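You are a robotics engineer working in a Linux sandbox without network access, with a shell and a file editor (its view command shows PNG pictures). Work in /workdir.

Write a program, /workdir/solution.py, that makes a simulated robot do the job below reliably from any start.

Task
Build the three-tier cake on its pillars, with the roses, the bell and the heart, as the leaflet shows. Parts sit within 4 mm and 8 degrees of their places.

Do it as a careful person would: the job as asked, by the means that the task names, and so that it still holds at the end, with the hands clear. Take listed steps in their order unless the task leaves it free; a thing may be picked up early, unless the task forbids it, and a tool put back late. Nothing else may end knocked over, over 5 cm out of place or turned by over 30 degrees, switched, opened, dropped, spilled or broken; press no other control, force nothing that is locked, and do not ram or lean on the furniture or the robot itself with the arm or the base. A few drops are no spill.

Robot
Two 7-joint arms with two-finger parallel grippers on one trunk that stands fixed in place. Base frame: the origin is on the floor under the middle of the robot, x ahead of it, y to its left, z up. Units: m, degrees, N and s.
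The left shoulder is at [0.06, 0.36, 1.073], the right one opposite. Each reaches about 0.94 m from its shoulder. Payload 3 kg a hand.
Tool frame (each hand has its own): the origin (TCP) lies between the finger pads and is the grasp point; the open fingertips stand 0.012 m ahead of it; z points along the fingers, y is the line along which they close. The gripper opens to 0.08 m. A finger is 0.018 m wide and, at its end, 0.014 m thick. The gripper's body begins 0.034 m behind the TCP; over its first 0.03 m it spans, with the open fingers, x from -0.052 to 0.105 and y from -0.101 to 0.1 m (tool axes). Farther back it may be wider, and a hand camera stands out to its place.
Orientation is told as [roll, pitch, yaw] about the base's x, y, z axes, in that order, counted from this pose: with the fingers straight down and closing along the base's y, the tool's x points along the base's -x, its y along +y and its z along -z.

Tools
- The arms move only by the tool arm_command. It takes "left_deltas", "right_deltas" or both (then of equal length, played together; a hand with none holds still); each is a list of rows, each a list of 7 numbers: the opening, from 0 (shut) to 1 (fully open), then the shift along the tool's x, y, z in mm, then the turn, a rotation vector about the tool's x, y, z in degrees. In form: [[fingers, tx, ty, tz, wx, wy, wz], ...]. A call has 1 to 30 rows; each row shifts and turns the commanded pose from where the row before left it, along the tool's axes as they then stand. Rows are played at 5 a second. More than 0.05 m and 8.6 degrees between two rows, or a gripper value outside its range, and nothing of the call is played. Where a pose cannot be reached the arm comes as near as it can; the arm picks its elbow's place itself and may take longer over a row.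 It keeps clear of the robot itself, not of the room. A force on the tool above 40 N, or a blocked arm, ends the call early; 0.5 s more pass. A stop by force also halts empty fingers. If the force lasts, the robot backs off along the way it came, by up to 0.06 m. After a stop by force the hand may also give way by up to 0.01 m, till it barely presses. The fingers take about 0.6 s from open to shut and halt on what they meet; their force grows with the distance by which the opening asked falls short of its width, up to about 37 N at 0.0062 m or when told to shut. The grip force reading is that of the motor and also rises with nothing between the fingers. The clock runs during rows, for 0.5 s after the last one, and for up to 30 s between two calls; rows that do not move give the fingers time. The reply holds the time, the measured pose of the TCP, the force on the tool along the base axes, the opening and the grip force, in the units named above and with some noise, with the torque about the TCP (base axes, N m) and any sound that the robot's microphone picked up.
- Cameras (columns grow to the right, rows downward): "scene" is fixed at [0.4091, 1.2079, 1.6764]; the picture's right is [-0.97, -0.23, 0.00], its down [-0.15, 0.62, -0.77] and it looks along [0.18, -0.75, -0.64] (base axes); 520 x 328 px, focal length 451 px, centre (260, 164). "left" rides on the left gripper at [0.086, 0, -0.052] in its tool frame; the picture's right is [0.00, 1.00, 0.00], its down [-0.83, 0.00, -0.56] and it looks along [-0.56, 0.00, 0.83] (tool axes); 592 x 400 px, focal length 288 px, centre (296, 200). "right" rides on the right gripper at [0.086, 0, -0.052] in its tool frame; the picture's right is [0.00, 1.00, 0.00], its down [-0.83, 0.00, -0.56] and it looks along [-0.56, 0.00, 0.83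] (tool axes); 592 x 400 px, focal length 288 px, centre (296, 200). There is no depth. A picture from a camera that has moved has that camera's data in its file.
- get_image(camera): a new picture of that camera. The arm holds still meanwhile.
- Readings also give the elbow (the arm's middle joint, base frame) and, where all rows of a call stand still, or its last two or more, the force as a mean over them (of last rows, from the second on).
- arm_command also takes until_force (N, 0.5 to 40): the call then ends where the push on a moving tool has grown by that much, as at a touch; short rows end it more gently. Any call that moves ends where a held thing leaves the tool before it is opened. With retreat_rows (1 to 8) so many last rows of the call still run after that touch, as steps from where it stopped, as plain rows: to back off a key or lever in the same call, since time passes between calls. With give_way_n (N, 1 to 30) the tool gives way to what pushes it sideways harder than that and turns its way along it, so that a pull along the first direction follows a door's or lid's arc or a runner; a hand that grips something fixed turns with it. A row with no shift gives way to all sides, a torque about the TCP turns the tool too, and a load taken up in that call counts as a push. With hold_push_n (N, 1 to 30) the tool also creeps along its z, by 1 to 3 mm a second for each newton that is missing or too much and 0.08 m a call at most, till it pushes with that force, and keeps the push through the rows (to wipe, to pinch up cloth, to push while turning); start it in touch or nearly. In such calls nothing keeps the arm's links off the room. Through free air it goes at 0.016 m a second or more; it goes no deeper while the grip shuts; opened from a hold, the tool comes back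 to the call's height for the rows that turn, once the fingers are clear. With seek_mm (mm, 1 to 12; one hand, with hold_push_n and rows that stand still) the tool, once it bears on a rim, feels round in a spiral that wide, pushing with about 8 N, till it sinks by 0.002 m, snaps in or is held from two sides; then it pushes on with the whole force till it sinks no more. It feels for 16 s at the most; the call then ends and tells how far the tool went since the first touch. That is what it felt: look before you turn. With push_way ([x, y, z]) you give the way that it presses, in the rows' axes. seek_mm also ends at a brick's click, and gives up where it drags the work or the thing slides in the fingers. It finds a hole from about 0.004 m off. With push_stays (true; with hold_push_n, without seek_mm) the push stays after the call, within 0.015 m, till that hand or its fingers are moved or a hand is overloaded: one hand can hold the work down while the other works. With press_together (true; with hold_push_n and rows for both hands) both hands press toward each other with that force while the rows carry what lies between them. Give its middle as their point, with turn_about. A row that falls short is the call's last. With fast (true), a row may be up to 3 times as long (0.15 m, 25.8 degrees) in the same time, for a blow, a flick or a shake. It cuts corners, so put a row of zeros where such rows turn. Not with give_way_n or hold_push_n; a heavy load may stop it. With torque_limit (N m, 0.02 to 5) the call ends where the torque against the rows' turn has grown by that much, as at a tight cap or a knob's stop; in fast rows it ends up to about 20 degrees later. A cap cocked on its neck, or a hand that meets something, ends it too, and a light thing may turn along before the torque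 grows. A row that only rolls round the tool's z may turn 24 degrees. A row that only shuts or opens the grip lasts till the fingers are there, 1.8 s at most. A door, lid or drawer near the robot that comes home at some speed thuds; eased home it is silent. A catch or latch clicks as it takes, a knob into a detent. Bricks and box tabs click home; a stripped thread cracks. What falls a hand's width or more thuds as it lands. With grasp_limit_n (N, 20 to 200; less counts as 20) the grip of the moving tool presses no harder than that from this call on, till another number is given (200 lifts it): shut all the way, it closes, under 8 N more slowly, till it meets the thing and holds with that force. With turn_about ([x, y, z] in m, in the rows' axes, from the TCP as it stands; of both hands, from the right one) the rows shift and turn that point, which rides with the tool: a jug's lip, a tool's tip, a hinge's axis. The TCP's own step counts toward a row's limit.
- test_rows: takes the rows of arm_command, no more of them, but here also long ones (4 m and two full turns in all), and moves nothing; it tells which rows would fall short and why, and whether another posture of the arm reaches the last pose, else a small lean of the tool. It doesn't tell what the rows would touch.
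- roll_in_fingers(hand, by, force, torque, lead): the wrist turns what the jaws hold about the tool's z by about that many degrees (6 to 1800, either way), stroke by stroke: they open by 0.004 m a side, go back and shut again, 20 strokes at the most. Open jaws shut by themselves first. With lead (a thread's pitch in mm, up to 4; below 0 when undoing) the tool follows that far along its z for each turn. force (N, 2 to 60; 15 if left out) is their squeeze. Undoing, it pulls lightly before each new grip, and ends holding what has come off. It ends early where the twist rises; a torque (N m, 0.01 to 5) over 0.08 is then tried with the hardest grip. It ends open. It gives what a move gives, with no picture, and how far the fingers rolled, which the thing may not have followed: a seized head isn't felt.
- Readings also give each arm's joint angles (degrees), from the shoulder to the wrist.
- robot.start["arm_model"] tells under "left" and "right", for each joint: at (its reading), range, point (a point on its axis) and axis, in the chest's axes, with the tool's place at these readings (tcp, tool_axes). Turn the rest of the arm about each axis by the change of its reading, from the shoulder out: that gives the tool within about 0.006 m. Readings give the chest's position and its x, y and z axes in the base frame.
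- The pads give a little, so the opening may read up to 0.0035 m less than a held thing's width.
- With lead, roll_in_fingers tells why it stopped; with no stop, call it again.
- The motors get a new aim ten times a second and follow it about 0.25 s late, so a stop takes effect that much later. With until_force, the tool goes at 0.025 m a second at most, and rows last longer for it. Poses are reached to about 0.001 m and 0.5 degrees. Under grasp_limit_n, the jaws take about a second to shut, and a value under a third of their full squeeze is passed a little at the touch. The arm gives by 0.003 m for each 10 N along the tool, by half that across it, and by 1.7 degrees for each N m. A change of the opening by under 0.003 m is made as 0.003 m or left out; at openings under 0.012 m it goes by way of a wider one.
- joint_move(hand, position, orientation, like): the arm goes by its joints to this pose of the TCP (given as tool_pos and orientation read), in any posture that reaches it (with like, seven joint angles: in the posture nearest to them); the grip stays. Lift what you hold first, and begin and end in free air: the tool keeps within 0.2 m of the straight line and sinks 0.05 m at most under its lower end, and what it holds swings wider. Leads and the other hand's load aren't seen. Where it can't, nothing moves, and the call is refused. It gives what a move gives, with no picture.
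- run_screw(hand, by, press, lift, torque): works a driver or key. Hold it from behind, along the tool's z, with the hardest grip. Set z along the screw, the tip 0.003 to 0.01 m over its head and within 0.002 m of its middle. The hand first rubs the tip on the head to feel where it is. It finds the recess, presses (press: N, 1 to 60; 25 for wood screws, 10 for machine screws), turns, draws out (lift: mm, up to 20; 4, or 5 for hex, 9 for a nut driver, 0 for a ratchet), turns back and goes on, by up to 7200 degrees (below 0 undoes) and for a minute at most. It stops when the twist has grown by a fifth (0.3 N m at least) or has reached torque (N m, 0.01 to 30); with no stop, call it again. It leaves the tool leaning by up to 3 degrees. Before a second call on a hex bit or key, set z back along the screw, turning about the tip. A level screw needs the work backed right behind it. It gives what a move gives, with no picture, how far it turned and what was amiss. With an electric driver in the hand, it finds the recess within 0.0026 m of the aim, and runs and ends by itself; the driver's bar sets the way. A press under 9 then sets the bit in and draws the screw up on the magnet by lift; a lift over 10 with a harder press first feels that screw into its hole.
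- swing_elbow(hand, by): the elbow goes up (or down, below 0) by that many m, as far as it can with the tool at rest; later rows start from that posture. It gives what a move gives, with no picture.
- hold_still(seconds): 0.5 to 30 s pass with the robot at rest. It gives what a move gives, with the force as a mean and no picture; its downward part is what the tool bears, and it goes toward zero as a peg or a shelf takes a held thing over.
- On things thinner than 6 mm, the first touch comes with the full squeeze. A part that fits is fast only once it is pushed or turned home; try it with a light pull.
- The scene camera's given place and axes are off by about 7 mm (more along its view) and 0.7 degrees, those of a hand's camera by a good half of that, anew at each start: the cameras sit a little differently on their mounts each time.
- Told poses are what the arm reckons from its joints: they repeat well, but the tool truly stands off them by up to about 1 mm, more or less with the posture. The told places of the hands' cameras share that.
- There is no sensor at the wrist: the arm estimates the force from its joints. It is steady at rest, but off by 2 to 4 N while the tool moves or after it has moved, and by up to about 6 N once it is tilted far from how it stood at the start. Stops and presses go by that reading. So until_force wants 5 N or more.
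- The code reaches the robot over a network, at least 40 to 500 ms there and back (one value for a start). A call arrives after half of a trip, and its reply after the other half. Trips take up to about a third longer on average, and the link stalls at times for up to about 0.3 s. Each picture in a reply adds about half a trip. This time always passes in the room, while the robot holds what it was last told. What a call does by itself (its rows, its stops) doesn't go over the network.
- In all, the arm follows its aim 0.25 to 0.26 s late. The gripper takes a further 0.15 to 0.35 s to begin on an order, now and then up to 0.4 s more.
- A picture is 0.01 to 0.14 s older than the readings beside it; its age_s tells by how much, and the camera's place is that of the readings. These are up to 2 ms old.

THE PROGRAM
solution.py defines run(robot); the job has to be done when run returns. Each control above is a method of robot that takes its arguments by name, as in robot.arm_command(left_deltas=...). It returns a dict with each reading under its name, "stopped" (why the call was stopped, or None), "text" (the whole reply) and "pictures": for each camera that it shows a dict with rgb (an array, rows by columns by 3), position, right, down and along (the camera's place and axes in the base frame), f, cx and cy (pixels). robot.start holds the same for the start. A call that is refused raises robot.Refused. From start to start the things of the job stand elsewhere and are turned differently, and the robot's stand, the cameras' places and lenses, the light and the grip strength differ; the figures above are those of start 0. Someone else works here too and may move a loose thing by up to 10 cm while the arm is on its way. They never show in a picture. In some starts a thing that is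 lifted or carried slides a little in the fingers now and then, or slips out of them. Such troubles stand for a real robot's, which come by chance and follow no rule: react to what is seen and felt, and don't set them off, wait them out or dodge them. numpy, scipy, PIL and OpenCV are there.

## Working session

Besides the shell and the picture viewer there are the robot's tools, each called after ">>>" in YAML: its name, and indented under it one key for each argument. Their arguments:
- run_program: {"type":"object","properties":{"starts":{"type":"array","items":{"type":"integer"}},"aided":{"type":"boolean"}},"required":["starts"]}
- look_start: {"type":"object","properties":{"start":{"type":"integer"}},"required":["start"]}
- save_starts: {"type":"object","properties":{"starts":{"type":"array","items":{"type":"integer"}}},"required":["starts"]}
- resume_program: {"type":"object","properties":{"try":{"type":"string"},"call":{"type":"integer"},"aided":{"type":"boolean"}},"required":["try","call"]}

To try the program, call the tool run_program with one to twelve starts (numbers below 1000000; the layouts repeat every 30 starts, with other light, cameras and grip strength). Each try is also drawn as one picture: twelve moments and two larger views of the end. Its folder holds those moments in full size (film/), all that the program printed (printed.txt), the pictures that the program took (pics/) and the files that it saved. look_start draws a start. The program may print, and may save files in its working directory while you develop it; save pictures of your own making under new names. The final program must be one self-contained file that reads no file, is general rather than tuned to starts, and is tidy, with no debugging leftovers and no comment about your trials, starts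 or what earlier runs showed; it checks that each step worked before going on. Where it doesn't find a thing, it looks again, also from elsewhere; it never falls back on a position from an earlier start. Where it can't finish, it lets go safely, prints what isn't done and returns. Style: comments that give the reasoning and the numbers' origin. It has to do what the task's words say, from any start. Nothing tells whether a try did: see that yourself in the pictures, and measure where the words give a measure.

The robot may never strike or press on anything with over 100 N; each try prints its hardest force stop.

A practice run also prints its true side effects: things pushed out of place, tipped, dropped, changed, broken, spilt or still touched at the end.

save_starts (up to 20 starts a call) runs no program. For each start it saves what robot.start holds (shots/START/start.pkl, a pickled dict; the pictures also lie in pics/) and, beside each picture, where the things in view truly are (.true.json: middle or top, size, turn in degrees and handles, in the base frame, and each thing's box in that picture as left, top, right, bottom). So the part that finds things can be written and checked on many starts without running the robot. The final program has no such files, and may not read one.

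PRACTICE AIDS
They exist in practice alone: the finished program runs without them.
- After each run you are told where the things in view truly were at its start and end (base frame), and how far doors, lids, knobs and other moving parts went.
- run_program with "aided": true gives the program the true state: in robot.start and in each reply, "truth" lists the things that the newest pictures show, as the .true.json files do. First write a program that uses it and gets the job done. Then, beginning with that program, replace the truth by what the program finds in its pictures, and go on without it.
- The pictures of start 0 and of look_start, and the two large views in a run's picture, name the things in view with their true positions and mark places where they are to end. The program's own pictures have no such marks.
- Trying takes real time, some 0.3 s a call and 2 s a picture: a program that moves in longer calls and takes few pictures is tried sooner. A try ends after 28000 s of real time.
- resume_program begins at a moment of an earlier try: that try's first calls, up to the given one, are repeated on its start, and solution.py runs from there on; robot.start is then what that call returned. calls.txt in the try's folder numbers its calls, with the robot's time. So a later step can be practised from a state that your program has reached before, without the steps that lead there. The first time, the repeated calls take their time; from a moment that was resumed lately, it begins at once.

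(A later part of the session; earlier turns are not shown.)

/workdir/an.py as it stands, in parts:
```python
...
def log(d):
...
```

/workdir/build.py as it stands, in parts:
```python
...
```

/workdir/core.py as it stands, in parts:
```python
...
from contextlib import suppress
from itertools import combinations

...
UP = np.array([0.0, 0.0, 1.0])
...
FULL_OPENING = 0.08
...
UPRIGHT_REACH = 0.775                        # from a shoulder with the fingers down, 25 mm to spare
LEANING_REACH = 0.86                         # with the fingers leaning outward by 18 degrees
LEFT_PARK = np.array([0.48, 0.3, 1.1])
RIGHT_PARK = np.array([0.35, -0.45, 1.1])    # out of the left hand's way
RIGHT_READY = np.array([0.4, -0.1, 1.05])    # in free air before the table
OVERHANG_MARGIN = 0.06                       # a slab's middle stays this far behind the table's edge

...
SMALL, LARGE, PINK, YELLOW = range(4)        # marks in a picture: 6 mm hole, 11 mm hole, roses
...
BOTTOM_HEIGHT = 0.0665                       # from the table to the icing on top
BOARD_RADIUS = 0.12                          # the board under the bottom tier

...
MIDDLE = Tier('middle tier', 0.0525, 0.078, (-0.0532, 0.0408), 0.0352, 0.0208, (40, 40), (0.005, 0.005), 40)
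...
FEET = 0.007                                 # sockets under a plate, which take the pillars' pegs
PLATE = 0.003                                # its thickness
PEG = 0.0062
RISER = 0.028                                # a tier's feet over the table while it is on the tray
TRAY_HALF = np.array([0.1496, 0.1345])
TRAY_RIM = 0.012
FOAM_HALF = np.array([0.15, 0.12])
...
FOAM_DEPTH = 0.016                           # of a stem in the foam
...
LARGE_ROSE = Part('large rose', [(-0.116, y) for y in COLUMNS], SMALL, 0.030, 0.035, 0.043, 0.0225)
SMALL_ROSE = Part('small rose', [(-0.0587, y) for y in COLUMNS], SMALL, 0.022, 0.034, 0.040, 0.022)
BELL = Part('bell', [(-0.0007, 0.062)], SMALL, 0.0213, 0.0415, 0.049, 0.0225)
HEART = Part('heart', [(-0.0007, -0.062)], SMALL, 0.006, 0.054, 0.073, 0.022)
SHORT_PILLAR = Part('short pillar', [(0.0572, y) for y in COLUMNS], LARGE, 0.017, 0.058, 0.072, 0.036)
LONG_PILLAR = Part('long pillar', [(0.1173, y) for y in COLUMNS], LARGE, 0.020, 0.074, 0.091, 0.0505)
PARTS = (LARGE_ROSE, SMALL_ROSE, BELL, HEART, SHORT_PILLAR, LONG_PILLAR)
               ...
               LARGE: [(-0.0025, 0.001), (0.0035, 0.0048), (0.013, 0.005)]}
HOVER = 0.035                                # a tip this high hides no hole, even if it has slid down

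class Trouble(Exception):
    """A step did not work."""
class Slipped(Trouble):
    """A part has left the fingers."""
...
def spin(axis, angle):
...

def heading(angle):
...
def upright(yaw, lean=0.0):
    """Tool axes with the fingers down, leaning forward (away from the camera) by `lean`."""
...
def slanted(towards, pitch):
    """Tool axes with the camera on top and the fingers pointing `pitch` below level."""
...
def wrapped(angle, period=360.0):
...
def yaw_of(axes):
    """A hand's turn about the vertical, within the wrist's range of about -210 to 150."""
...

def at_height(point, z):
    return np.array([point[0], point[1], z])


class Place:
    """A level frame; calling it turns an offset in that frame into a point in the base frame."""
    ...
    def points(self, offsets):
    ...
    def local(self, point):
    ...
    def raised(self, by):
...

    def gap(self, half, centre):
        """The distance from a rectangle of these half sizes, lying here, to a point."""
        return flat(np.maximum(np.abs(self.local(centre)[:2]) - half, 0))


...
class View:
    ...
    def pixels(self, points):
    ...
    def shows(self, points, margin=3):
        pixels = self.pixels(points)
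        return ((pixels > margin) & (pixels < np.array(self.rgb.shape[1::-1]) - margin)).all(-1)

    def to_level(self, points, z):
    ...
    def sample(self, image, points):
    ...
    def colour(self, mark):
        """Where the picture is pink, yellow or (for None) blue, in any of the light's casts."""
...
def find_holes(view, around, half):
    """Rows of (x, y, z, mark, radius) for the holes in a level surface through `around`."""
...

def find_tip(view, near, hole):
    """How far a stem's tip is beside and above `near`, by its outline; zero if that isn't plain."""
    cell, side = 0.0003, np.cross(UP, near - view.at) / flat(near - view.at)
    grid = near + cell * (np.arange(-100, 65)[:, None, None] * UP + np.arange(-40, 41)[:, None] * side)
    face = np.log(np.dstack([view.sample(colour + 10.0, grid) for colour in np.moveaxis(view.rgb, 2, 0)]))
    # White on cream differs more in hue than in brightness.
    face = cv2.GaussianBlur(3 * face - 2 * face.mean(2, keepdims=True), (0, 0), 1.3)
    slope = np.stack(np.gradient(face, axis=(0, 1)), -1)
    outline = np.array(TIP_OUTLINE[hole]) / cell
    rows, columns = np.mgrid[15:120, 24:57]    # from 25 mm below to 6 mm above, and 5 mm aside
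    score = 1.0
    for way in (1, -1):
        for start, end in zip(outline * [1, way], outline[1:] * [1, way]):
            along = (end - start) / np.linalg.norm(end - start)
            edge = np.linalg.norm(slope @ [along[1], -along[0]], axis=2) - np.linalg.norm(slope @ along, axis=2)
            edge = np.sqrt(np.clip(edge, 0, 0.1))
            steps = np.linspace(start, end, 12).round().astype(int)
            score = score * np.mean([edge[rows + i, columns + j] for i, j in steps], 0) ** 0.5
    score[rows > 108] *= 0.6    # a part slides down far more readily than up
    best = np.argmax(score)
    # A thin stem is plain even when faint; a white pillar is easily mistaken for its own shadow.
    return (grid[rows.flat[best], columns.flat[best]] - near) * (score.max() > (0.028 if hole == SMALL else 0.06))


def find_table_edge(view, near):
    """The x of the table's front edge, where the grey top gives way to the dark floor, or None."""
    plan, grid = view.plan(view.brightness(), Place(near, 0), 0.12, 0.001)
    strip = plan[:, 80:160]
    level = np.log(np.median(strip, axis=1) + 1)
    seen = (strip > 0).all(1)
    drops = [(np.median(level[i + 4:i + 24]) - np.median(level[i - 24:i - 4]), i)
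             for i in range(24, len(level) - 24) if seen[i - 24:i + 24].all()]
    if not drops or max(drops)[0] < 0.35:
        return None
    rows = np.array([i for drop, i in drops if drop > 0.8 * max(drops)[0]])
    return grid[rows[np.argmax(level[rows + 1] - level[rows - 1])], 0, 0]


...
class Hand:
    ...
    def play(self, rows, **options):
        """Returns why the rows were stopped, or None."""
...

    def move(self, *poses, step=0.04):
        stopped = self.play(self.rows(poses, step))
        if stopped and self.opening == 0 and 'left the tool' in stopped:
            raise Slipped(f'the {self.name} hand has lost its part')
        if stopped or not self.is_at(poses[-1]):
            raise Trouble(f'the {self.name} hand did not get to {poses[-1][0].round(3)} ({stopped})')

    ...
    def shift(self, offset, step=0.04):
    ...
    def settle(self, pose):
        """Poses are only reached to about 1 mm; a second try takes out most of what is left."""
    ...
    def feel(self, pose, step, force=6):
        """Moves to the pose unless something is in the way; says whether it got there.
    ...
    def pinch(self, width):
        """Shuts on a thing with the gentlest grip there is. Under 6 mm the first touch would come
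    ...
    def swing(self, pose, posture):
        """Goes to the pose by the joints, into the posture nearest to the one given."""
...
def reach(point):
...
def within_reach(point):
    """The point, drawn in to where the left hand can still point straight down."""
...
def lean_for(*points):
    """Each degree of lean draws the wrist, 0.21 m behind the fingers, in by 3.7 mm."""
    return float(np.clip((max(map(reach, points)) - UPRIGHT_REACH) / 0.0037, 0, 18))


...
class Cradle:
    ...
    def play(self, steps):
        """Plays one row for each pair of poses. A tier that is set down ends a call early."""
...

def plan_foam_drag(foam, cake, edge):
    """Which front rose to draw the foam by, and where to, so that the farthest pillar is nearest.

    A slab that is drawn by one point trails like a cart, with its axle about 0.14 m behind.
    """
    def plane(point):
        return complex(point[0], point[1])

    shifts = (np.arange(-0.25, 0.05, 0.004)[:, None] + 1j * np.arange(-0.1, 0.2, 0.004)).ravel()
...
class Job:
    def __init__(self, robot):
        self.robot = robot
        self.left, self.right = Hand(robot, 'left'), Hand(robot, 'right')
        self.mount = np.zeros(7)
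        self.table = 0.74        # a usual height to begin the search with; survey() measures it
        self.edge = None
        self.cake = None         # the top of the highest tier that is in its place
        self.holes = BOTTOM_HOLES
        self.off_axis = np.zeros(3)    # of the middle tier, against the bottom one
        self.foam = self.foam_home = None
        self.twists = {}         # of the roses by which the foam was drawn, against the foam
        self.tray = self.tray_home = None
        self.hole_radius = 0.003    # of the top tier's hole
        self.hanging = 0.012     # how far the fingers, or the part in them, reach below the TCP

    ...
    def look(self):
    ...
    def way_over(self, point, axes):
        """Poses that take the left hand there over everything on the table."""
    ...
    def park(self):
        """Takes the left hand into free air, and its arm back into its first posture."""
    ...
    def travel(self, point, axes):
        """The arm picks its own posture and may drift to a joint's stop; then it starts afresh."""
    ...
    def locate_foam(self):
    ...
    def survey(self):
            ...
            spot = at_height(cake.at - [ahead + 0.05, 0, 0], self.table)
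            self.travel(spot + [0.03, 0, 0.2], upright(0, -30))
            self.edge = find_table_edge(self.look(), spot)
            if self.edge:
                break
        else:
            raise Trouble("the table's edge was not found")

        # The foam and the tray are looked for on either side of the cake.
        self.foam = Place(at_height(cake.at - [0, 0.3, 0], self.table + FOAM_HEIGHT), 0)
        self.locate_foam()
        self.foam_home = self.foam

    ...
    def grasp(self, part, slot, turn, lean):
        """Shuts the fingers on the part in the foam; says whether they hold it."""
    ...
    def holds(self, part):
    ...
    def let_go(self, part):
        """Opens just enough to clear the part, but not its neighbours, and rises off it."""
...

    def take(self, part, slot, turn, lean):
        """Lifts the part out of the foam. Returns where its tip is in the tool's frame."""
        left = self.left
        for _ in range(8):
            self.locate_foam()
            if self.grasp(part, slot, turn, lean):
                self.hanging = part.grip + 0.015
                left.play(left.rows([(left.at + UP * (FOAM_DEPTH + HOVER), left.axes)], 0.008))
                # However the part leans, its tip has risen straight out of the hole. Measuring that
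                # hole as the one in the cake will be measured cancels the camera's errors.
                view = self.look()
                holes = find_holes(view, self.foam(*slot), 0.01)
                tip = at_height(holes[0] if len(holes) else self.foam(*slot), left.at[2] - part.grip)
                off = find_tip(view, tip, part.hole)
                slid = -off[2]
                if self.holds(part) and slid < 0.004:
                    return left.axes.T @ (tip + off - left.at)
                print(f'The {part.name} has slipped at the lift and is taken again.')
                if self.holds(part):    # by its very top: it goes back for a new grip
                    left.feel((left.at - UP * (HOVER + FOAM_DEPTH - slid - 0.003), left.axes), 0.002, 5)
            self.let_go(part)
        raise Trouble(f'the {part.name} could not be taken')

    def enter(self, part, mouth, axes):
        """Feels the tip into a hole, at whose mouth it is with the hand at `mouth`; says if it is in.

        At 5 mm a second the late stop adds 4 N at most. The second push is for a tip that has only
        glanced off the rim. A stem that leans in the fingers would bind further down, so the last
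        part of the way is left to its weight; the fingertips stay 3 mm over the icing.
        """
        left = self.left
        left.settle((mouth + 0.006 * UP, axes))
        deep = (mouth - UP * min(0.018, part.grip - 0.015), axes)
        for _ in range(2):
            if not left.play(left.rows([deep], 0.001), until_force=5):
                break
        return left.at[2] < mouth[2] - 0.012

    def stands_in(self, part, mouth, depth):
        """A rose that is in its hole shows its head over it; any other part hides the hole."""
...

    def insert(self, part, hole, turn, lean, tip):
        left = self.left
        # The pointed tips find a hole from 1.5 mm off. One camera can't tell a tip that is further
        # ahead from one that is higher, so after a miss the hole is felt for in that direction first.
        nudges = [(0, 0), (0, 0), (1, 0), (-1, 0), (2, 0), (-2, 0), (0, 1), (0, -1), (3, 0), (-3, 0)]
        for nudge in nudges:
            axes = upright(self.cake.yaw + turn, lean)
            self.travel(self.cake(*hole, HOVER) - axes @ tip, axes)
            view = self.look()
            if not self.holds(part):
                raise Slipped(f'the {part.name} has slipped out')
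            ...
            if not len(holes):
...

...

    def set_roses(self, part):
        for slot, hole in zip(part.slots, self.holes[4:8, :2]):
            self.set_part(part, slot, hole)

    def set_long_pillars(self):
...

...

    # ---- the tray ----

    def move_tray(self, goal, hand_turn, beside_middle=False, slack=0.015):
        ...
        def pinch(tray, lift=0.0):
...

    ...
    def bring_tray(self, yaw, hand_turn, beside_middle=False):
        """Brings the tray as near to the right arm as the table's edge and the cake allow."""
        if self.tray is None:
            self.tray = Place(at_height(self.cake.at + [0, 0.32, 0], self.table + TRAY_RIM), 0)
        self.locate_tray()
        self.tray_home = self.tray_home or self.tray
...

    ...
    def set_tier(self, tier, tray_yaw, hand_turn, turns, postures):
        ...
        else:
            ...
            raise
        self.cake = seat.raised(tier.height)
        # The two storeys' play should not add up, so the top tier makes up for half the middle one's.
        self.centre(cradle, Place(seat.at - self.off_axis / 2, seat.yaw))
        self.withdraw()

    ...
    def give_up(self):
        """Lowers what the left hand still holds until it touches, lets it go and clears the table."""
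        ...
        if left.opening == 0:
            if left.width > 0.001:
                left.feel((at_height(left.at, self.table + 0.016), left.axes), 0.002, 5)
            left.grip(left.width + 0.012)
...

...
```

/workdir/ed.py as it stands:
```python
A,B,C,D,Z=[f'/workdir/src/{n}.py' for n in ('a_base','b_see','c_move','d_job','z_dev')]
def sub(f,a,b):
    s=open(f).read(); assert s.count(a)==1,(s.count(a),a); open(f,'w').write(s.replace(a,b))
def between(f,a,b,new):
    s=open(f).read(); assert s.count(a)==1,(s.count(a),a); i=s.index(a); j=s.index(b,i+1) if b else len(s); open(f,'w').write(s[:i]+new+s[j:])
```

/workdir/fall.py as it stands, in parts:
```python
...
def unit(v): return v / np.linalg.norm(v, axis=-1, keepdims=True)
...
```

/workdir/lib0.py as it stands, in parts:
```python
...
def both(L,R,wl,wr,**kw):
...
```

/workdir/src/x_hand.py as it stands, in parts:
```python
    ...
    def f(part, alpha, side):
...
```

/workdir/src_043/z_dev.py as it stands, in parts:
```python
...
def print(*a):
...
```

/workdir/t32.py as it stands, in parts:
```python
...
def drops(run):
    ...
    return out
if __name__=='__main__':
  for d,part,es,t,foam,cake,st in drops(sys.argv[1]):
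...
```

View /workdir/v/a.png

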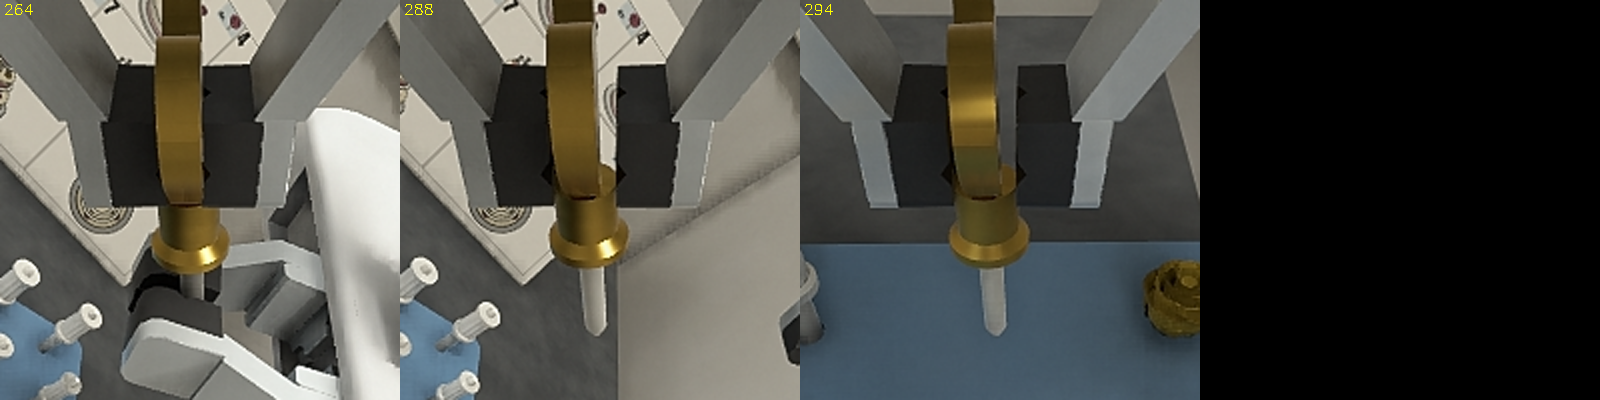

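```bash
cd /workdir && cat > e50.py <<'E'
from ed import *
# ---------- base
sub(A,'''LEFT_PARK = ''','''WRIST = 0.21                                 # behind the TCP
# A hand's body as boxes, each from and to in the tool's x, y and z: the palm, the block on its back,
# the camera with its stalk, and the wrist.
HAND_BOXES = [((-0.021, 0.021), (-0.101, 0.101), (-0.06, -0.034)), ((-0.052, -0.02), (-0.02, 0.02), (-0.08, -0.038)),
              ((0.02, 0.105), (-0.02, 0.02), (-0.075, -0.04)), ((-0.045, 0.045), (-0.045, 0.045), (-0.2, -0.11))]
LEFT_PARK = ''')
sub(A,'''OVERHANG_MARGIN =''','''HANDOVER = np.array([0.52, -0.03, 1.05])     # in free air, where both arms reach with ease
OVERHANG_MARGIN =''')
sub(A,'''BOARD_RADIUS = 0.12 ''','''BOTTOM_RADIUS = 0.097
BOARD_HEIGHT = 0.006
BOARD_RADIUS = 0.12 ''')
sub(A,'''PEG = 0.0062''','''LEDGE = 0.016                                # by which it is wider than its cake
PEG = 0.0062''')
sub(A,'''HOVER = 0.035 ''','''# Half a whole part's outline, likewise: three places on the stem and three on the head. A part that
# lies is taken up by the middle of its head.
THIN = [(0.005, 0.0025), (0.011, 0.0025), (0.017, 0.0025)]
OUTLINE = {
    LARGE_ROSE.name: np.array(THIN + [(0.029, 0.0125), (0.034, 0.015), (0.039, 0.015)]),
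    SMALL_ROSE.name: np.array(THIN + [(0.028, 0.0095), (0.032, 0.011), (0.036, 0.011)]),
    BELL.name: np.array(THIN + [(0.0245, 0.013), (0.031, 0.0105), (0.038, 0.009)]),
    HEART.name: np.array(THIN + [(0.05, 0.014), (0.058, 0.019), (0.064, 0.0198)]),
    SHORT_PILLAR.name: np.array([(0.007, 0.005), (0.018, 0.005), (0.029, 0.005),
                                 (0.039, 0.0083), (0.051, 0.008), (0.063, 0.0083)]),
    LONG_PILLAR.name: np.array([(0.007, 0.005), (0.025, 0.005), (0.043, 0.005),
                                (0.054, 0.0098), (0.068, 0.0095), (0.082, 0.0098)])}
COLOUR = {LARGE_ROSE.name: PINK, SMALL_ROSE.name: YELLOW, HEART.name: YELLOW}
HOVER = 0.035 ''')
sub(A,'''def at_height(''','''def unit(vectors):
    return vectors / (np.linalg.norm(vectors, axis=-1, keepdims=True) + 1e-12)


def frame(first, second):
    """Axes whose x is `first` and whose y leans toward `second`."""
    third = unit(np.cross(first, second))
    return np.array([first, np.cross(third, first), third]).T


def at_height(''')
between(A,'''    def gap(self''',None,'''    def gap(self, half, points):
        """The level distance from a rectangle of these half sizes, lying here, to the points."""
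        return np.linalg.norm(np.maximum(np.abs(self.local(points)[..., :2]) - half, 0), axis=-1)


# Something that stands in the way: the middle of its top, and a rectangle widened by a radius.
Block = namedtuple('Block', 'top half radius')


def relief(blocks, points, margin=0.0):
    """The height of the highest block that is under each point, or within `margin` of that."""
    return np.max([top.at[2] * (top.gap(half, points) <= radius + margin) for top, half, radius in blocks], 0)


''')
# ---------- seeing
sub(B,'''        pixels = self.pixels(points)
        return map_coordinates(image, [pixels[..., 1], pixels[..., 0]], order=1, mode='nearest')
''','''        where = np.moveaxis(self.pixels(points), -1, 0)[::-1]
        values = [map_coordinates(layer, where, order=1, mode='nearest') for layer in cv2.split(image)]
        return np.stack(values, -1) if image.ndim == 3 else values[0]
''')
sub(B,'''def find_tip(view, near, hole):
    """How far a stem's tip is beside and above `near`, by its outline; zero if that isn't plain."""''','''def find_tip(view, near, hole, aside):
    """How far a stem's tip is above `near` and, by `aside` at most, beside it; zero if that isn't plain."""''')
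sub(B,'''np.log(np.dstack([view.sample(colour + 10.0, grid) for colour in np.moveaxis(view.rgb, 2, 0)]))''','''np.log(view.sample(view.rgb + 10.0, grid))''')
sub(B,'''    rows, columns = np.mgrid[15:120, 24:57]    # from 25 mm below to 6 mm above, and 5 mm aside
''','''    rows, columns = np.mgrid[15:120, 40 - round(aside / cell):41 + round(aside / cell)]    # 25 mm down, 6 up
''')
sub(B,'''def find_table_edge(''','''# A part that lies somewhere: the middle of its head, the way its stem points, and how plain it is.
Fallen = namedtuple('Fallen', 'head stem score')


def in_most_views(scores):
    """A part may be hidden in one view, and a chance pattern fits only one."""
    return np.tensordot([0.25, 0.5, 0.25], np.sort(scores, axis=0)[-3:], 1)


def contrast(first, second):
    return np.minimum(np.linalg.norm(first - second, axis=-1), 0.6)


def outline_score(part, view, tints, heads, stems, band):
    """For each guess at a part's pose, how much the picture changes across its outline: on both
    sides of the stem, on both sides of the head, and at the tip. The stem itself is evenly white."""
    heights, radii = OUTLINE[part.name].T
    axis = heads[:, None] + (heights[4] - np.r_[heights, 0])[:, None] * stems[:, None]
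    sight = unit(heads - view.at)
    side = unit(np.cross(stems, UP if part is HEART else sight))    # the heart lies flat
    sides = np.array([side, -side])[:, :, None]
    inner = view.sample(tints, axis[:, :6] + sides * np.maximum(radii - band - 0.0005, 0)[:, None])
    edges = contrast(inner, view.sample(tints, axis[:, :6] + sides * (radii + band)[:, None]))
    beyond = view.sample(tints, axis[:, 6] + (band + 0.001) * unit(np.cross(sight, np.cross(stems, sight))))
    stem = inner[:, :, :3].mean((0, 2))
    uneven = np.linalg.norm(inner[:, :, :3] - stem[:, None], axis=-1).mean((0, 2))
    signs = [*edges[:, :, :3].mean(2) - uneven, *edges[:, :, 3:].mean(2), contrast(beyond, inner[:, :, 0].mean(0))]
    white = np.clip(1.5 - np.ptp(stem, axis=1), 0.2, 1)
    return np.exp(np.log(np.maximum(signs, 0.01)).mean(0)) * white * view.shows(heads)


def head_score(part, view, tints, spots):
    """How likely the part's head is at each spot: by its colour, or as a patch unlike its surroundings."""
    if part.name in COLOUR:
        return view.sample(cv2.GaussianBlur(view.colour(COLOUR[part.name]), (0, 0), 4), spots) * view.shows(spots)
    ring = (OUTLINE[part.name][4, 1] + 0.006) * np.array([view.axes @ heading(a) for a in range(0, 360, 45)])
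    middle = view.sample(cv2.GaussianBlur(tints, (0, 0), 2), spots)
    around = contrast(view.sample(tints, spots[:, None] + ring), middle[:, None])
    return np.sort(around, axis=1)[:, 1:6].mean(1) * view.shows(spots)


def find_fallen(part, views, floor):
    """The pose of a part lying over one of the `floor` points that fits three or more views best."""
    pictures = []
    for view in views:
        tints = np.log(cv2.GaussianBlur(view.rgb.astype(np.float32), (0, 0), 0.6) + 10)
        pictures.append((view, 2.5 * tints - 1.5 * tints.mean(2, keepdims=True)))
    rest = 0.004 if part is HEART else OUTLINE[part.name][4, 1] - 0.001
    spots = np.vstack([floor + UP * (rest + more) for more in (0, 0.005, 0.011)])    # it may be propped up
    likely = in_most_views([head_score(part, *picture, spots) for picture in pictures])
    spots = spots[np.argsort(-likely)[:500 if part.name in COLOUR else 1500]]
    # The long parts lie nearly level; a rose or the bell may rest with its stem at any slope.
    slopes, count = ((-15, 0, 15), 36) if part.top > 0.06 else (range(-30, 91, 15), 24)
    stems = np.array([spin('z', yaw) @ spin('y', -slope)[:, 0] for slope in slopes
                      for yaw in np.arange(0, 360, 360 / int(count * np.cos(np.radians(slope)) + 1))])
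    heads, stems = np.repeat(spots, len(stems), 0), np.tile(stems, (len(spots), 1))
    # The best guesses are scattered again, each time less, and judged by a narrower band.
    random = np.random.default_rng(0)
    for band, keep, scatter in ((0.0035, 300, 1), (0.003, 100, 0.7), (0.0022, 40, 0.5), (0.0015, 20, 0.3),
                                (0.0015, 20, 0.15), (0.0015, 1, 0)):
        score = in_most_views([outline_score(part, *picture, heads, stems, band) for picture in pictures])
        best = np.repeat(np.argsort(-score)[:keep], 60)
        heads = heads[best] + random.normal(0, 0.002 * scatter, (len(best), 3))
        stems = unit(stems[best] + random.normal(0, 0.1 * scatter, (len(best), 3)))
    return Fallen(heads[0], stems[0], score.max())


def find_table_edge(''')
# ---------- planning
sub(C,'''def plan_foam_drag(''','''def hand_points(opening):
    """Points at most 8 mm apart all through a hand, in its frame. The fingers flare toward the palm."""
    boxes = list(HAND_BOXES)
    for way in (1, -1):
        for thickness, span in ((0.014, (-0.008, 0.012)), (0.02, (-0.02, -0.008)), (0.026, (-0.034, -0.02))):
            boxes.append(((-0.009, 0.009), (way * opening / 2, way * (opening / 2 + thickness)), span))
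    grids = [np.meshgrid(*(np.linspace(*span, int(np.ptp(span) / 0.008) + 2) for span in box)) for box in boxes]
    return np.vstack([np.stack(grid, -1).reshape(-1, 3) for grid in grids])


def can_hand_over(stem):
    """Whether the other hand gets at a stem that points this way in the tool's frame. It must stand
    out between the fingers, and not too far back toward the block or, on its side, the camera."""
    return abs(stem[1]) < 0.3 and (-0.25 if stem[0] > 0 else -0.5) < stem[2] < 0.7


def plan_pick(fallen, opening, blocks):
    """The left hand's poses that have a lying part's head between the pads and touch nothing, best first."""
    options, hand = [], hand_points(opening)
    bearing = np.degrees(np.arctan2(fallen.stem[1], fallen.stem[0]))
    for yaw, lean, ahead in product(wrapped(bearing + np.arange(0, 360, 15)), range(-40, 41, 10), (0.002, 0.005, 0.009)):
        axes = upright(yaw, lean)
        point, stem = fallen.head - ahead * axes[:, 2], axes.T @ fallen.stem
        if yaw < 120 and reach(point - WRIST * axes[:, 2]) < UPRIGHT_REACH:
            cost = 3 * (not can_hand_over(stem)) + 3 * abs(stem[1]) + abs(stem[2]) + abs(lean) / 50 + 100 * ahead
            options.append((cost + abs(yaw + 30) / 600, point, axes))
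    for _, point, axes in sorted(options, key=lambda option: option[0]):
        body = point + hand @ axes.T
        body = body[body[:, 2] < max(block.top.at[2] for block in blocks) + 0.002]
        if (body[:, 2] > relief(blocks, body, 0.003) + 0.0015).all():
            yield point, axes


def plan_foam_drag(''')
sub(A,"from itertools import combinations","from itertools import combinations, product")
sub(C,'''    """Each degree of lean draws the wrist, 0.21 m behind the fingers, in by 3.7 mm."""
    return float(np.clip((max(map(reach, points)) - UPRIGHT_REACH) / 0.0037, 0, 18))''','''    """The lean that draws the wrist in far enough to reach the points."""
    return float(np.clip(np.degrees((max(map(reach, points)) - UPRIGHT_REACH) / WRIST), 0, 18))''')
E
python3 e50.py && python3 build.py && cat > t46.py <<'E'
from t32 import *
import time
def blocks_of(st,taken,middle=False):
    foam=Place(*st['foam']); cake=Place(*st['cake']); t=st['table']
    B=[Block(Place([st['edge']+1,0,t],0),(1,1),0),Block(foam,FOAM_HALF,0),Block(Place(at_height(cake.at,t+BOARD_HEIGHT),0),0,BOARD_RADIUS),Block(Place(at_height(cake.at,t+BOTTOM_HEIGHT),0),0,BOTTOM_RADIUS)]
    if middle: B+=[Block(cake.raised(-0.0425),0,0.078),Block(cake,0,0.062)]
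    P=[Block(Place(foam(*s,p.top-FOAM_DEPTH),foam.yaw),(0,0.017*(p is HEART)),p.width/2) for p in PARTS for s in p.slots if s not in taken]
    return B,P
if __name__=='__main__':
    Dr=drops('040'); order=[BELL,LARGE_ROSE,LONG_PILLAR,SMALL_ROSE,SHORT_PILLAR,HEART]
    from multiprocessing import Pool
    def one(x):
        d,part,es,t,foam,cake,st=x
        taken=[tuple(x[2][0]['loc']['slot']) for x in Dr if x[0]==d and order.index(x[1])<=order.index(part)]
        taken+=[s for p in order[:order.index(part)] for s in p.slots]
        B,P=blocks_of(st,taken); views=[view(e) for e in es]
        g=np.arange(-0.15,0.15,0.003); F=np.stack(np.broadcast_arrays(st['dropped'][0]+g[:,None],st['dropped'][1]+g,0.0),-1).reshape(-1,3); F[:,2]=relief(B,F)
        F=F[(F[:,2]>0)&(relief(B+P,F)==F[:,2])]
        t0=time.time(); f=find_fallen(part,views,F); t1=time.time()
        pose=next(plan_pick(f,2*OUTLINE[part.name][:,1].max()+0.012,B+P),None)
        o=f"{d[9:]:3} {part.name:13} sc {f.score:.2f} tilt {90+np.degrees(np.arcsin(f.stem[2])):.0f} z {f.head[2]:.3f} t {t1-t0:.0f} {time.time()-t1:.0f} "
        if pose:
            s=pose[1].T@f.stem; o+=f"yaw {yaw_of(pose[1]):.0f} lean {np.degrees(np.arcsin(-pose[1][2,0])):.0f} ahead {np.linalg.norm(pose[0]-f.head)*1000:.0f} stem {s.round(2)} {can_hand_over(s)}"
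        return o if f.score>0.38 else None
    for x in sorted(Dr,key=lambda x:(order.index(x[1]),int(x[0][9:]))):
        o=one(x)
        if o: print(o)
E
nproc; time python3 t46.py
```

```text
2
1   bell          sc 0.55 tilt 113 z 0.749 t 8 0 yaw 78 lean -20 ahead 9 stem [ 1.    0.   -0.06] True
3   bell          sc 0.52 tilt 126 z 0.771 t 7 0 yaw 48 lean 10 ahead 9 stem [-0.87 -0.21 -0.44] True
10  bell          sc 0.42 tilt 114 z 0.824 t 7 0 yaw -86 lean -0 ahead 2 stem [-0.91 -0.   -0.41] True
12  bell          sc 0.52 tilt 125 z 0.771 t 7 0 yaw -43 lean 10 ahead 5 stem [-0.88 -0.21 -0.43] True
16  bell          sc 0.52 tilt 123 z 0.774 t 8 0 yaw -46 lean 10 ahead 9 stem [-0.89 -0.22 -0.4 ] True
0   large rose    sc 0.54 tilt 113 z 0.823 t 3 0 yaw 30 lean -10 ahead 2 stem [ 0.97 -0.   -0.22] True
1   large rose    sc 0.56 tilt 86 z 0.775 t 3 0 yaw 8 lean 10 ahead 2 stem [ 0.99 -0.   -0.11] True
3   large rose    sc 0.57 tilt 64 z 0.756 t 3 0 yaw -9 lean 20 ahead 5 stem [0.97 0.23 0.12] True
7   large rose    sc 0.57 tilt 67 z 0.782 t 3 0 yaw -95 lean -0 ahead 2 stem [ 0.92 -0.    0.39] True
10  large rose    sc 0.53 tilt 175 z 0.754 t 3 0 yaw 58 lean -0 ahead 2 stem [-0.08 -0.   -1.  ] False
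12  large rose    sc 0.40 tilt 97 z 0.760 t 3 2 
14  large rose    sc 0.45 tilt 174 z 0.751 t 3 0 yaw 66 lean -0 ahead 5 stem [ 0.1  -0.06 -0.99] False
16  large rose    sc 0.58 tilt 139 z 0.755 t 3 1 yaw -120 lean -20 ahead 2 stem [-0.28 -0.33 -0.9 ] False
0   long pillar   sc 0.41 tilt 95 z 0.756 t 5 0 yaw -92 lean -0 ahead 2 stem [ 1.    0.   -0.08] True
3   long pillar   sc 0.54 tilt 97 z 0.767 t 5 1 
7   long pillar   sc 0.54 tilt 91 z 0.766 t 4 0 yaw -106 lean -10 ahead 2 stem [-0.98 -0.   -0.2 ] True
10  long pillar   sc 0.54 tilt 88 z 0.755 t 4 1 
14  long pillar   sc 0.45 tilt 91 z 0.819 t 4 0 yaw -90 lean -0 ahead 2 stem [-1.    0.   -0.02] True
16  long pillar   sc 0.42 tilt 91 z 0.818 t 5 0 yaw -96 lean -0 ahead 2 stem [-1.    0.   -0.02] True
1   small rose    sc 0.42 tilt 141 z 0.783 t 2 0 yaw -40 lean -0 ahead 2 stem [ 0.63  0.   -0.78] False
3   small rose    sc 0.44 tilt 95 z 0.747 t 2 1 
7   small rose    sc 0.58 tilt 73 z 0.776 t 2 0 yaw -57 lean 10 ahead 2 stem [0.99 0.   0.13] True
10  small rose    sc 0.57 tilt 126 z 0.761 t 2 1 yaw 34 lean 30 ahead 9 stem [ 0.2  -0.57 -0.79] False
12  small rose    sc 0.53 tilt 175 z 0.745 t 2 1 
14  small rose    sc 0.58 tilt 148 z 0.750 t 2 0 yaw -108 lean -20 ahead 9 stem [-0.2  -0.14 -0.97] False
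0   short pillar  sc 0.54 tilt 95 z 0.814 t 4 0 yaw 42 lean -0 ahead 9 stem [ 1.    0.   -0.08] True
1   short pillar  sc 0.54 tilt 100 z 0.757 t 3 0 yaw -117 lean -10 ahead 9 stem [-0.94 -0.   -0.35] True
3   short pillar  sc 0.52 tilt 89 z 0.773 t 4 0 yaw 75 lean -10 ahead 9 stem [ 0.69 -0.71  0.14] False
10  short pillar  sc 0.57 tilt 84 z 0.776 t 4 0 yaw -94 lean -0 ahead 9 stem [-0.99  0.    0.1 ] True
12  short pillar  sc 0.57 tilt 88 z 0.774 t 3 0 yaw 71 lean -0 ahead 5 stem [ 0.97 -0.26  0.04] True
14  short pillar  sc 0.51 tilt 92 z 0.760 t 3 0 yaw -96 lean -20 ahead 2 stem [ 0.92 -0.26  0.29] True
16  short pillar  sc 0.42 tilt 95 z 0.813 t 4 0 yaw -107 lean -0 ahead 9 stem [-1.    0.   -0.09] True
0   heart         sc 0.58 tilt 90 z 0.769 t 2 0 yaw -89 lean 10 ahead 9 stem [ 0.99  0.   -0.17] True
1   heart         sc 0.57 tilt 98 z 0.745 t 2 0 
3   heart         sc 0.47 tilt 119 z 0.741 t 1 0 
10  heart         sc 0.58 tilt 99 z 0.765 t 1 0 
14  heart         sc 0.59 tilt 102 z 0.762 t 1 0 
real	3m16.834s
user	3m15.633s
sys	0m15.494s
```

```bash
cd /workdir && cat > e51.py <<'E'
from ed import *
between(C,'def plan_pick(','def plan_foam_drag(','''def clear_poses(point, offset, bearing, opening, blocks):
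    """Poses of the left hand, turned and leaning in many ways, that bring the spot `offset` of its frame
    over the point. Each is raised till it is 1.5 mm clear of the blocks, and comes with that rise."""
    hand = hand_points(opening)
    for yaw, lean in product(wrapped(bearing + np.arange(0, 360, 15)), range(-50, 41, 10)):
        axes = upright(yaw, lean)
        at = point - axes @ offset
        if yaw < 120 and reach(at - WRIST * axes[:, 2]) < UPRIGHT_REACH:
            body = at + hand @ axes.T
            rise = max(0, np.max(relief(blocks, body, 0.003) + 0.0015 - body[:, 2]))
            yield at + rise * UP, axes, rise


# How a lying part is taken up: the hand's pose, the part's width there, and whether the other hand
# can take it over from that grip.
Pick = namedtuple('Pick', 'at axes width handy')


def plan_pick(part, fallen, blocks):
    """The best way to take up a lying part, by its head or else by its stem, or None."""
    heights, radii = OUTLINE[part.name].T
    bearing = np.degrees(np.arctan2(fallen.stem[1], fallen.stem[0]))
    best = (np.inf, None)
    for by_head, height, width in ((True, heights[4], 2 * radii.max()), (False, heights[0], 2 * radii[0])):
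        point = fallen.head + (heights[4] - height) * fallen.stem
        for at, axes, rise in clear_poses(point, [0, 0, 0.002], bearing, width + 0.012, blocks):
            stem = axes.T @ fallen.stem
            handy = by_head and can_hand_over(stem)
            cost = 3 * (not handy) + 3 * abs(stem[1]) + abs(stem[2]) + abs(axes[2, 0]) + 100 * rise
            if rise < 0.0085 and abs(stem[1]) < 0.75 and cost < best[0]:    # the pads end 10 mm past that spot
                best = (cost, Pick(at, axes, width, handy))
    return best[1]


''')
sub(D,'''        self.hole_radius = 0.003 ''','''        self.waiting = [(part, slot) for part in PARTS for slot in part.slots]    # in the foam
        self.built = []          # round things on the cake: (place on it, height of the top, radius)
        self.hole_radius = 0.003 ''')
sub(D,'''        # The foam and the tray are looked for on either side of the cake.
''','''        self.built = [((0, 0), self.table + BOARD_HEIGHT, BOARD_RADIUS), ((0, 0), cake.at[2], BOTTOM_RADIUS)]
        # The foam and the tray are looked for on either side of the cake.
        self.tray = Place(at_height(cake.at + [0, 0.32, 0], self.table + TRAY_RIM), 0)
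''')
sub(D,'''        if self.tray is None:
            self.tray = Place(at_height(self.cake.at + [0, 0.32, 0], self.table + TRAY_RIM), 0)
''','')
sub(D,'''        self.cake = seat.raised(tier.height)
''','''        self.cake = seat.raised(tier.height)
        self.built += [((0, 0), seat.at[2] + FEET + PLATE, tier.plate), ((0, 0), self.cake.at[2], tier.plate - LEDGE)]
''')
between(D,'    def take(self','    def enter(self','''    def take(self, part, slot, turn, lean):
        """Lifts the part out of the foam. Returns where its tip is in the tool's frame."""
        left, misses = self.left, 0
        for _ in range(8):
            self.locate_foam()
            if self.grasp(part, slot, turn, lean):
                self.hanging = part.grip + 0.015
                left.play(left.rows([(left.at + UP * (FOAM_DEPTH + HOVER), left.axes)], 0.008))
                # However the part leans, its tip has risen straight out of the hole. Measuring that
                # hole as the one in the cake will be measured cancels the camera's errors.
                view = self.look()
                holes = find_holes(view, self.foam(*slot), 0.01)
                tip = at_height(holes[0] if len(holes) else self.foam(*slot), left.at[2] - part.grip)
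                off = find_tip(view, tip, part.hole, 0.002)
                slid = -off[2]
                if self.holds(part) and slid < 0.004:
                    return left.axes.T @ (tip + off - left.at)
                print(f'The {part.name} has slipped at the lift and is taken again.')
                if self.holds(part):    # by its very top: it goes back for a new grip
                    left.feel((left.at - UP * (HOVER + FOAM_DEPTH - slid - 0.003), left.axes), 0.002, 5)
            else:
                misses += 1
            self.let_go(part)
            if misses == 3:
                raise Slipped(f'the {part.name} is not in its slot')
        raise Trouble(f'the {part.name} could not be taken')

''')
between(D,'    def insert(self','    def set_roses(self','''    def insert(self, part, tip, hole, turn, lean, in_foam=False):
        """Stands the held part, whose tip is at `tip` in the tool's frame, in a hole of the cake or the foam."""
        left = self.left
        # The pointed tips find a hole from 1.5 mm off. One camera can't tell a tip that is further
        # ahead from one that is higher, so after a miss the hole is felt for in that direction first.
        nudges = [(0, 0), (0, 0), (1, 0), (-1, 0), (2, 0), (-2, 0), (0, 1), (0, -1), (3, 0), (-3, 0)]
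        # The pads keep a tip from going sideways; it is far aside only in a part that was regripped.
        depth, aside, find_again = (FOAM_DEPTH, 0.006, self.locate_foam) if in_foam else \\
            (part.depth, 0.0012, self.check_cake)
        for nudge in nudges:
            bed = self.foam if in_foam else self.cake
            axes = upright(bed.yaw + turn, lean)
            self.travel(bed(*hole, HOVER) - axes @ tip, axes)
            view = self.look()
            if left.is_empty():
                raise Slipped(f'the {part.name} has slipped out')
            holes = find_holes(view, bed(*hole), 0.014)
            if not len(holes):
                find_again()
                continue
            off = find_tip(view, left.at + left.axes @ tip, part.hole, aside)
            mouth = holes[0, :3] - axes @ (tip + 0.002 * np.array([*nudge, 0])) - off
            left.move((at_height(mouth, left.at[2]), axes))
            if self.enter(part, mouth, axes):
                self.let_go(part)
                if not self.stands_in(part, holes[0, :3], depth):
                    raise Slipped(f'the {part.name} is not in its hole')
                return
            print(f'The {part.name} has missed its hole and is aimed again.')
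            left.shift(0.015 * UP, step=0.006)
        raise Trouble(f'the {part.name} did not go into its hole')

    def set_part(self, part, slot, hole, turn=0):
        """Takes a part from its slot to its hole. The hand is turned by `turn` against both."""
        lean, lost = lean_for(self.foam(*slot), self.cake(*hole)), False
        self.waiting.remove((part, slot))
        for _ in range(5):
            try:
                if lost and not self.fetch(part, slot, turn, lean):    # then it may have fallen into a hole
                    self.travel(self.cake(*hole, part.top - part.depth + 0.03), upright(self.cake.yaw + turn, lean))
                    if self.stands_in(part, self.cake(*hole), part.depth):
                        break
                tip = self.take(part, slot, turn + self.twists.get(slot, 0), lean)
                try:
                    self.insert(part, tip, hole, turn, lean)
                    break
                except Slipped:
                    raise
                except Trouble as trouble:
                    print(f'It goes back for a new grip: {trouble}.')
                    self.insert(part, tip, slot, turn, lean, in_foam=True)
                    lost = False
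            except Slipped as slip:
                print(f'It is looked for: {slip}.')
                lost = True
        else:
            raise Trouble(f'the {part.name} could not be set')
        self.built.append((hole, self.cake.at[2] + part.top - part.depth, part.width / 2))

''')
sub(D,'''        for slot, hole in zip(part.slots, self.holes[4:8, :2]):
            self.set_part(part, slot, hole)
''','''        # A rose is not quite round. Turned by 15 degrees the pads lie flat on it, so it can't roll.
        for slot, hole in zip(part.slots, self.holes[4:8, :2]):
            self.set_part(part, slot, hole, -15)
''')
sub(D,'''    # ---- the tray ----
''','''    # ---- a part that has fallen ----

    def blocks(self):
        """What is known to stand about: the wide things that a part may lie on, and the small parts."""
        posts = [Block(Place(at_height(self.cake(*place), top), 0), 0, radius) for place, top, radius in self.built]
        wide = [Block(Place([self.edge + 1, 0, self.table], 0), 1, 0), Block(self.foam, FOAM_HALF, 0),
                Block(self.tray.raised(RISER + MIDDLE.height - TRAY_RIM), TRAY_HALF, 0)]
        small = [Block(Place(self.foam(*slot, part.top - FOAM_DEPTH), self.foam.yaw),
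                       (0, OUTLINE[part.name][:, 1].max() - part.width / 2), part.width / 2)
                 for part, slot in self.waiting]
        return wide + [post for post in posts if post.radius > 0.02], \\
            small + [post for post in posts if post.radius <= 0.02]

    def sight_fallen(self, part, around, half, yaws):
        """Looks at a square of the table from several sides, and finds what looks most like the part."""
        views, height = [], max(self.table + 0.18, self.cake.at[2] + 0.075)
        for yaw in yaws:
            self.travel(within_reach(at_height(around - 0.04 * heading(yaw), height)), upright(yaw))
            views.append(self.look())
        wide, small = self.blocks()
        floor = Place(around, 0).points(list(product(np.arange(-half, half, 0.003), repeat=2)))
        floor[:, 2] = relief(wide, floor)
        fallen = find_fallen(part, views, floor[(floor[:, 2] > 0) & (relief(small + wide, floor) == floor[:, 2])])
        fallen.head[2] = max(fallen.head[2], relief(wide, fallen.head) + 0.0045)    # the heart lies lowest
        return fallen

    def search(self, part, around):
        """Looks for a lying part about a point, then all round the cake. A find counts when it shows
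        again from other sides. Parts score 0.4 to 0.6, other patterns mostly less."""
        for middle in (around, self.foam.at, self.cake(-0.1, 0.05), self.cake(0.08, -0.12)):
            guess = self.sight_fallen(part, middle, 0.15, (0, 55, -55))
            if guess.score > 0.33:
                fallen = self.sight_fallen(part, guess.head, 0.02, (25, -25, -85, 85))
                if fallen.score > 0.4 and fallen.stem @ guess.stem > 0.8:
                    return fallen
        return None

    def pick_up(self, part, fallen):
        """Takes up a lying part. Returns the pick, and the part's head and stem in the tool's frame."""
        left = self.left
        pick = plan_pick(part, fallen, sum(self.blocks(), []))
        if pick is None:
            raise Trouble(f'the fingers can not get at the {part.name} where it lies')
        left.opening = pick.width + 0.012
        self.travel(pick.at + 0.045 * UP, pick.axes)
        left.settle((pick.at + 0.03 * UP, pick.axes))
        left.feel((pick.at, pick.axes), 0.003, 5)
        left.pinch(pick.width)
        head, stem = left.axes.T @ (fallen.head - left.at), left.axes.T @ fallen.stem
        self.hanging = part.top
        left.shift(0.06 * UP, step=0.008)
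        if left.is_empty():
            raise Slipped(f'the {part.name} was not taken up')
        return pick, head, stem

    def lay_down(self, part, pick, head, stem):
        """Lays the held part on the bare table before the cake, with its stem as level as may be."""
        left, blocks = self.left, sum(self.blocks(), [])
        spot = np.array([self.edge + 0.05, self.cake.at[1] - 0.06, self.table + OUTLINE[part.name][:, 1].max()])
        at, axes, _ = min(clear_poses(spot, head, 0, pick.width + 0.012, blocks),
                          key=lambda pose: abs(pose[1][2] @ stem) + 60 * pose[2])
        self.travel(at + 0.03 * UP, axes)
        left.feel((at, axes), 0.003, 5)
        left.grip(pick.width + 0.012)
        self.hanging = 0.012
        left.shift(0.05 * UP, step=0.015)
        return spot

    def regrip(self, part, head, stem, lean):
        """The right hand holds the part by its stem while the left one takes it anew, from its top.

        The hands face each other, slanting down by 25 degrees, and the stem points straight up
        between them. Then the right hand rolls over, which points the head at the left one. That
        grips crosswise, so each pair of pads squares the part in one direction. Returns the tip's
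        place in the left tool's frame.
        """
        left, right = self.left, self.right
        held_at = part.depth - 0.015    # the right fingertips reach 13 mm further
        stem_width = 2 * OUTLINE[part.name][0, 1]
        taking = slanted(90, 25)
        giving = taking @ spin('z', 180)
        upward = giving @ taking.T @ -UP    # from the tip to the head, after the roll
        showing = frame(UP, heading(-90)) @ frame(stem, UP).T
        crosswise = slanted(-90, 40) @ spin('z', 90) @ spin('y', -lean)
        grip = part.grip + 0.003    # on the safe side of the heart's thick neck
        self.park()
        left.swing((HANDOVER - (OUTLINE[part.name][4, 0] - held_at) * UP - showing @ head, showing),
                   [0, 0, 30, 135, 90, 55, -30])
        right.opening = stem_width + 0.025
        right.swing((HANDOVER - 0.08 * taking[:, 2], taking), [60, -5, -25, 138, 94, 46, 52])
        try:
            right.feel((HANDOVER, taking), 0.005)
            right.pinch(stem_width)
            if right.is_empty():
                raise Trouble(f'the right hand did not find the stem of the {part.name}')
            left.grip(left.width + 0.016)
            left.shift(-0.08 * showing[:, 2])
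            right.move((HANDOVER, taking @ spin('z', -90)), (HANDOVER, giving))
            left.opening = part.width + 0.018
            point = HANDOVER + (grip - held_at) * upward
            left.move((point + 0.08 * upward, crosswise))
            left.feel((point, crosswise), 0.005)
            left.pinch(part.width)
            tip = left.axes.T @ (right.at - held_at * upward - left.at)
        finally:
            right.grip(stem_width + 0.025)
            right.shift(-0.08 * right.axes[:, 2])
            right.swing((RIGHT_PARK, upright(0)), right.first_posture)
            left.swing((LEFT_PARK, upright(0)), left.first_posture)
        return tip

    def fetch(self, part, slot, turn, lean):
        """Finds a part that has fallen and stands it in its slot again. Says whether it was found."""
        around = self.left.at
        for _ in range(4):
            self.left.grip(FULL_OPENING)
            self.hanging = 0.012
            fallen = self.search(part, around)
            if fallen is None:
                return False
            pick, head, stem = self.pick_up(part, fallen)
            if pick.handy:
                self.insert(part, self.regrip(part, head, stem, lean), slot, turn, lean, in_foam=True)
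                return True
            around = self.lay_down(part, pick, head, stem)
        raise Trouble(f'the {part.name} could not be turned the right way')

    # ---- the tray ----
''')
sub(C,'''    def move(self, *poses''','''    def is_empty(self):
        """Whether the fingers have shut on nothing; the thinnest stem reads 4 mm."""
        return self.width < 0.002

    def move(self, *poses''')
sub(D,'''            if left.width > 0.001:
''','''            if not left.is_empty():
''')
E
python3 e51.py && cat > src/x_fall.py <<'E'

# ======== practice: let parts fall on purpose during the real job ========
_insert = Job.insert
def _dropping(self, part, tip, hole, turn, lean, in_foam=False):
    left = self.left
    if not hasattr(self, 'rng'): self.rng = np.random.default_rng(int(self.foam_home.at[0] * 1e3) + _SEED); self.dropped = set()
    key = (part.name, tuple(hole))
    if in_foam or key in self.dropped or (len(part.slots) > 1 and self.rng.random() > _SHARE):
        return _insert(self, part, tip, hole, turn, lean, in_foam)
    self.dropped.add(key)
    axes = upright(self.cake.yaw + turn, lean)
    rows = left.rows(self.way_over(self.cake(*hole, HOVER) - axes @ tip, axes), 0.04)
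    k = int(self.rng.integers(1, len(rows) - 2))
    for r in rows[k:]: r[0] = min(1, (part.width + 0.02) / 0.08)
    left.play(rows[:k + 3])
    raise Slipped('DROP ' + part.name)
Job.insert = _dropping
_sf = Job.sight_fallen
def _sight(self, part, around, half, yaws):
    f = _sf(self, part, around, half, yaws); self.fallen = np.r_[f.head, f.stem, f.score]
    _notes.append(f'   sight {half} {f.score:.2f} {f.head.round(3)} tilt {90 + np.degrees(np.arcsin(f.stem[2])):.0f}'); return f
Job.sight_fallen = _sight
_pu = Job.pick_up
def _pick(self, part, fallen):
    print(f'  {fallen.score:.2f} z{fallen.head[2]:.3f} t{90 + np.degrees(np.arcsin(fallen.stem[2])):.0f}')
    r = _pu(self, part, fallen); print(f'  pick w{self.left.width}/{r[0].width} {r[0].handy} {r[2].round(1)}'); return r
Job.pick_up = _pick
_sp = Job.set_part
def _set(self, part, slot, hole, turn=0):
    try: _sp(self, part, slot, hole, turn)
    except Trouble as t:
        print('FAILED', t); self.give_up()
        if part.hole == LARGE: self.short = True
Job.set_part = _set
_st = Job.steps
def _xsteps(self):
    def guard(name, f):
        def g():
            if 'tier' in name and getattr(self, 'short', False): raise Trouble('pillar missing')
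            f()
        return name, g
    return [guard(*x) for x in _st(self)[:10]]
Job.steps = _xsteps
_SEED = 0; _SHARE = 0.4
E
python3 build.py x=fall && python3 -m pyflakes core.py
```

```text
python3.13: No module named pyflakes
```

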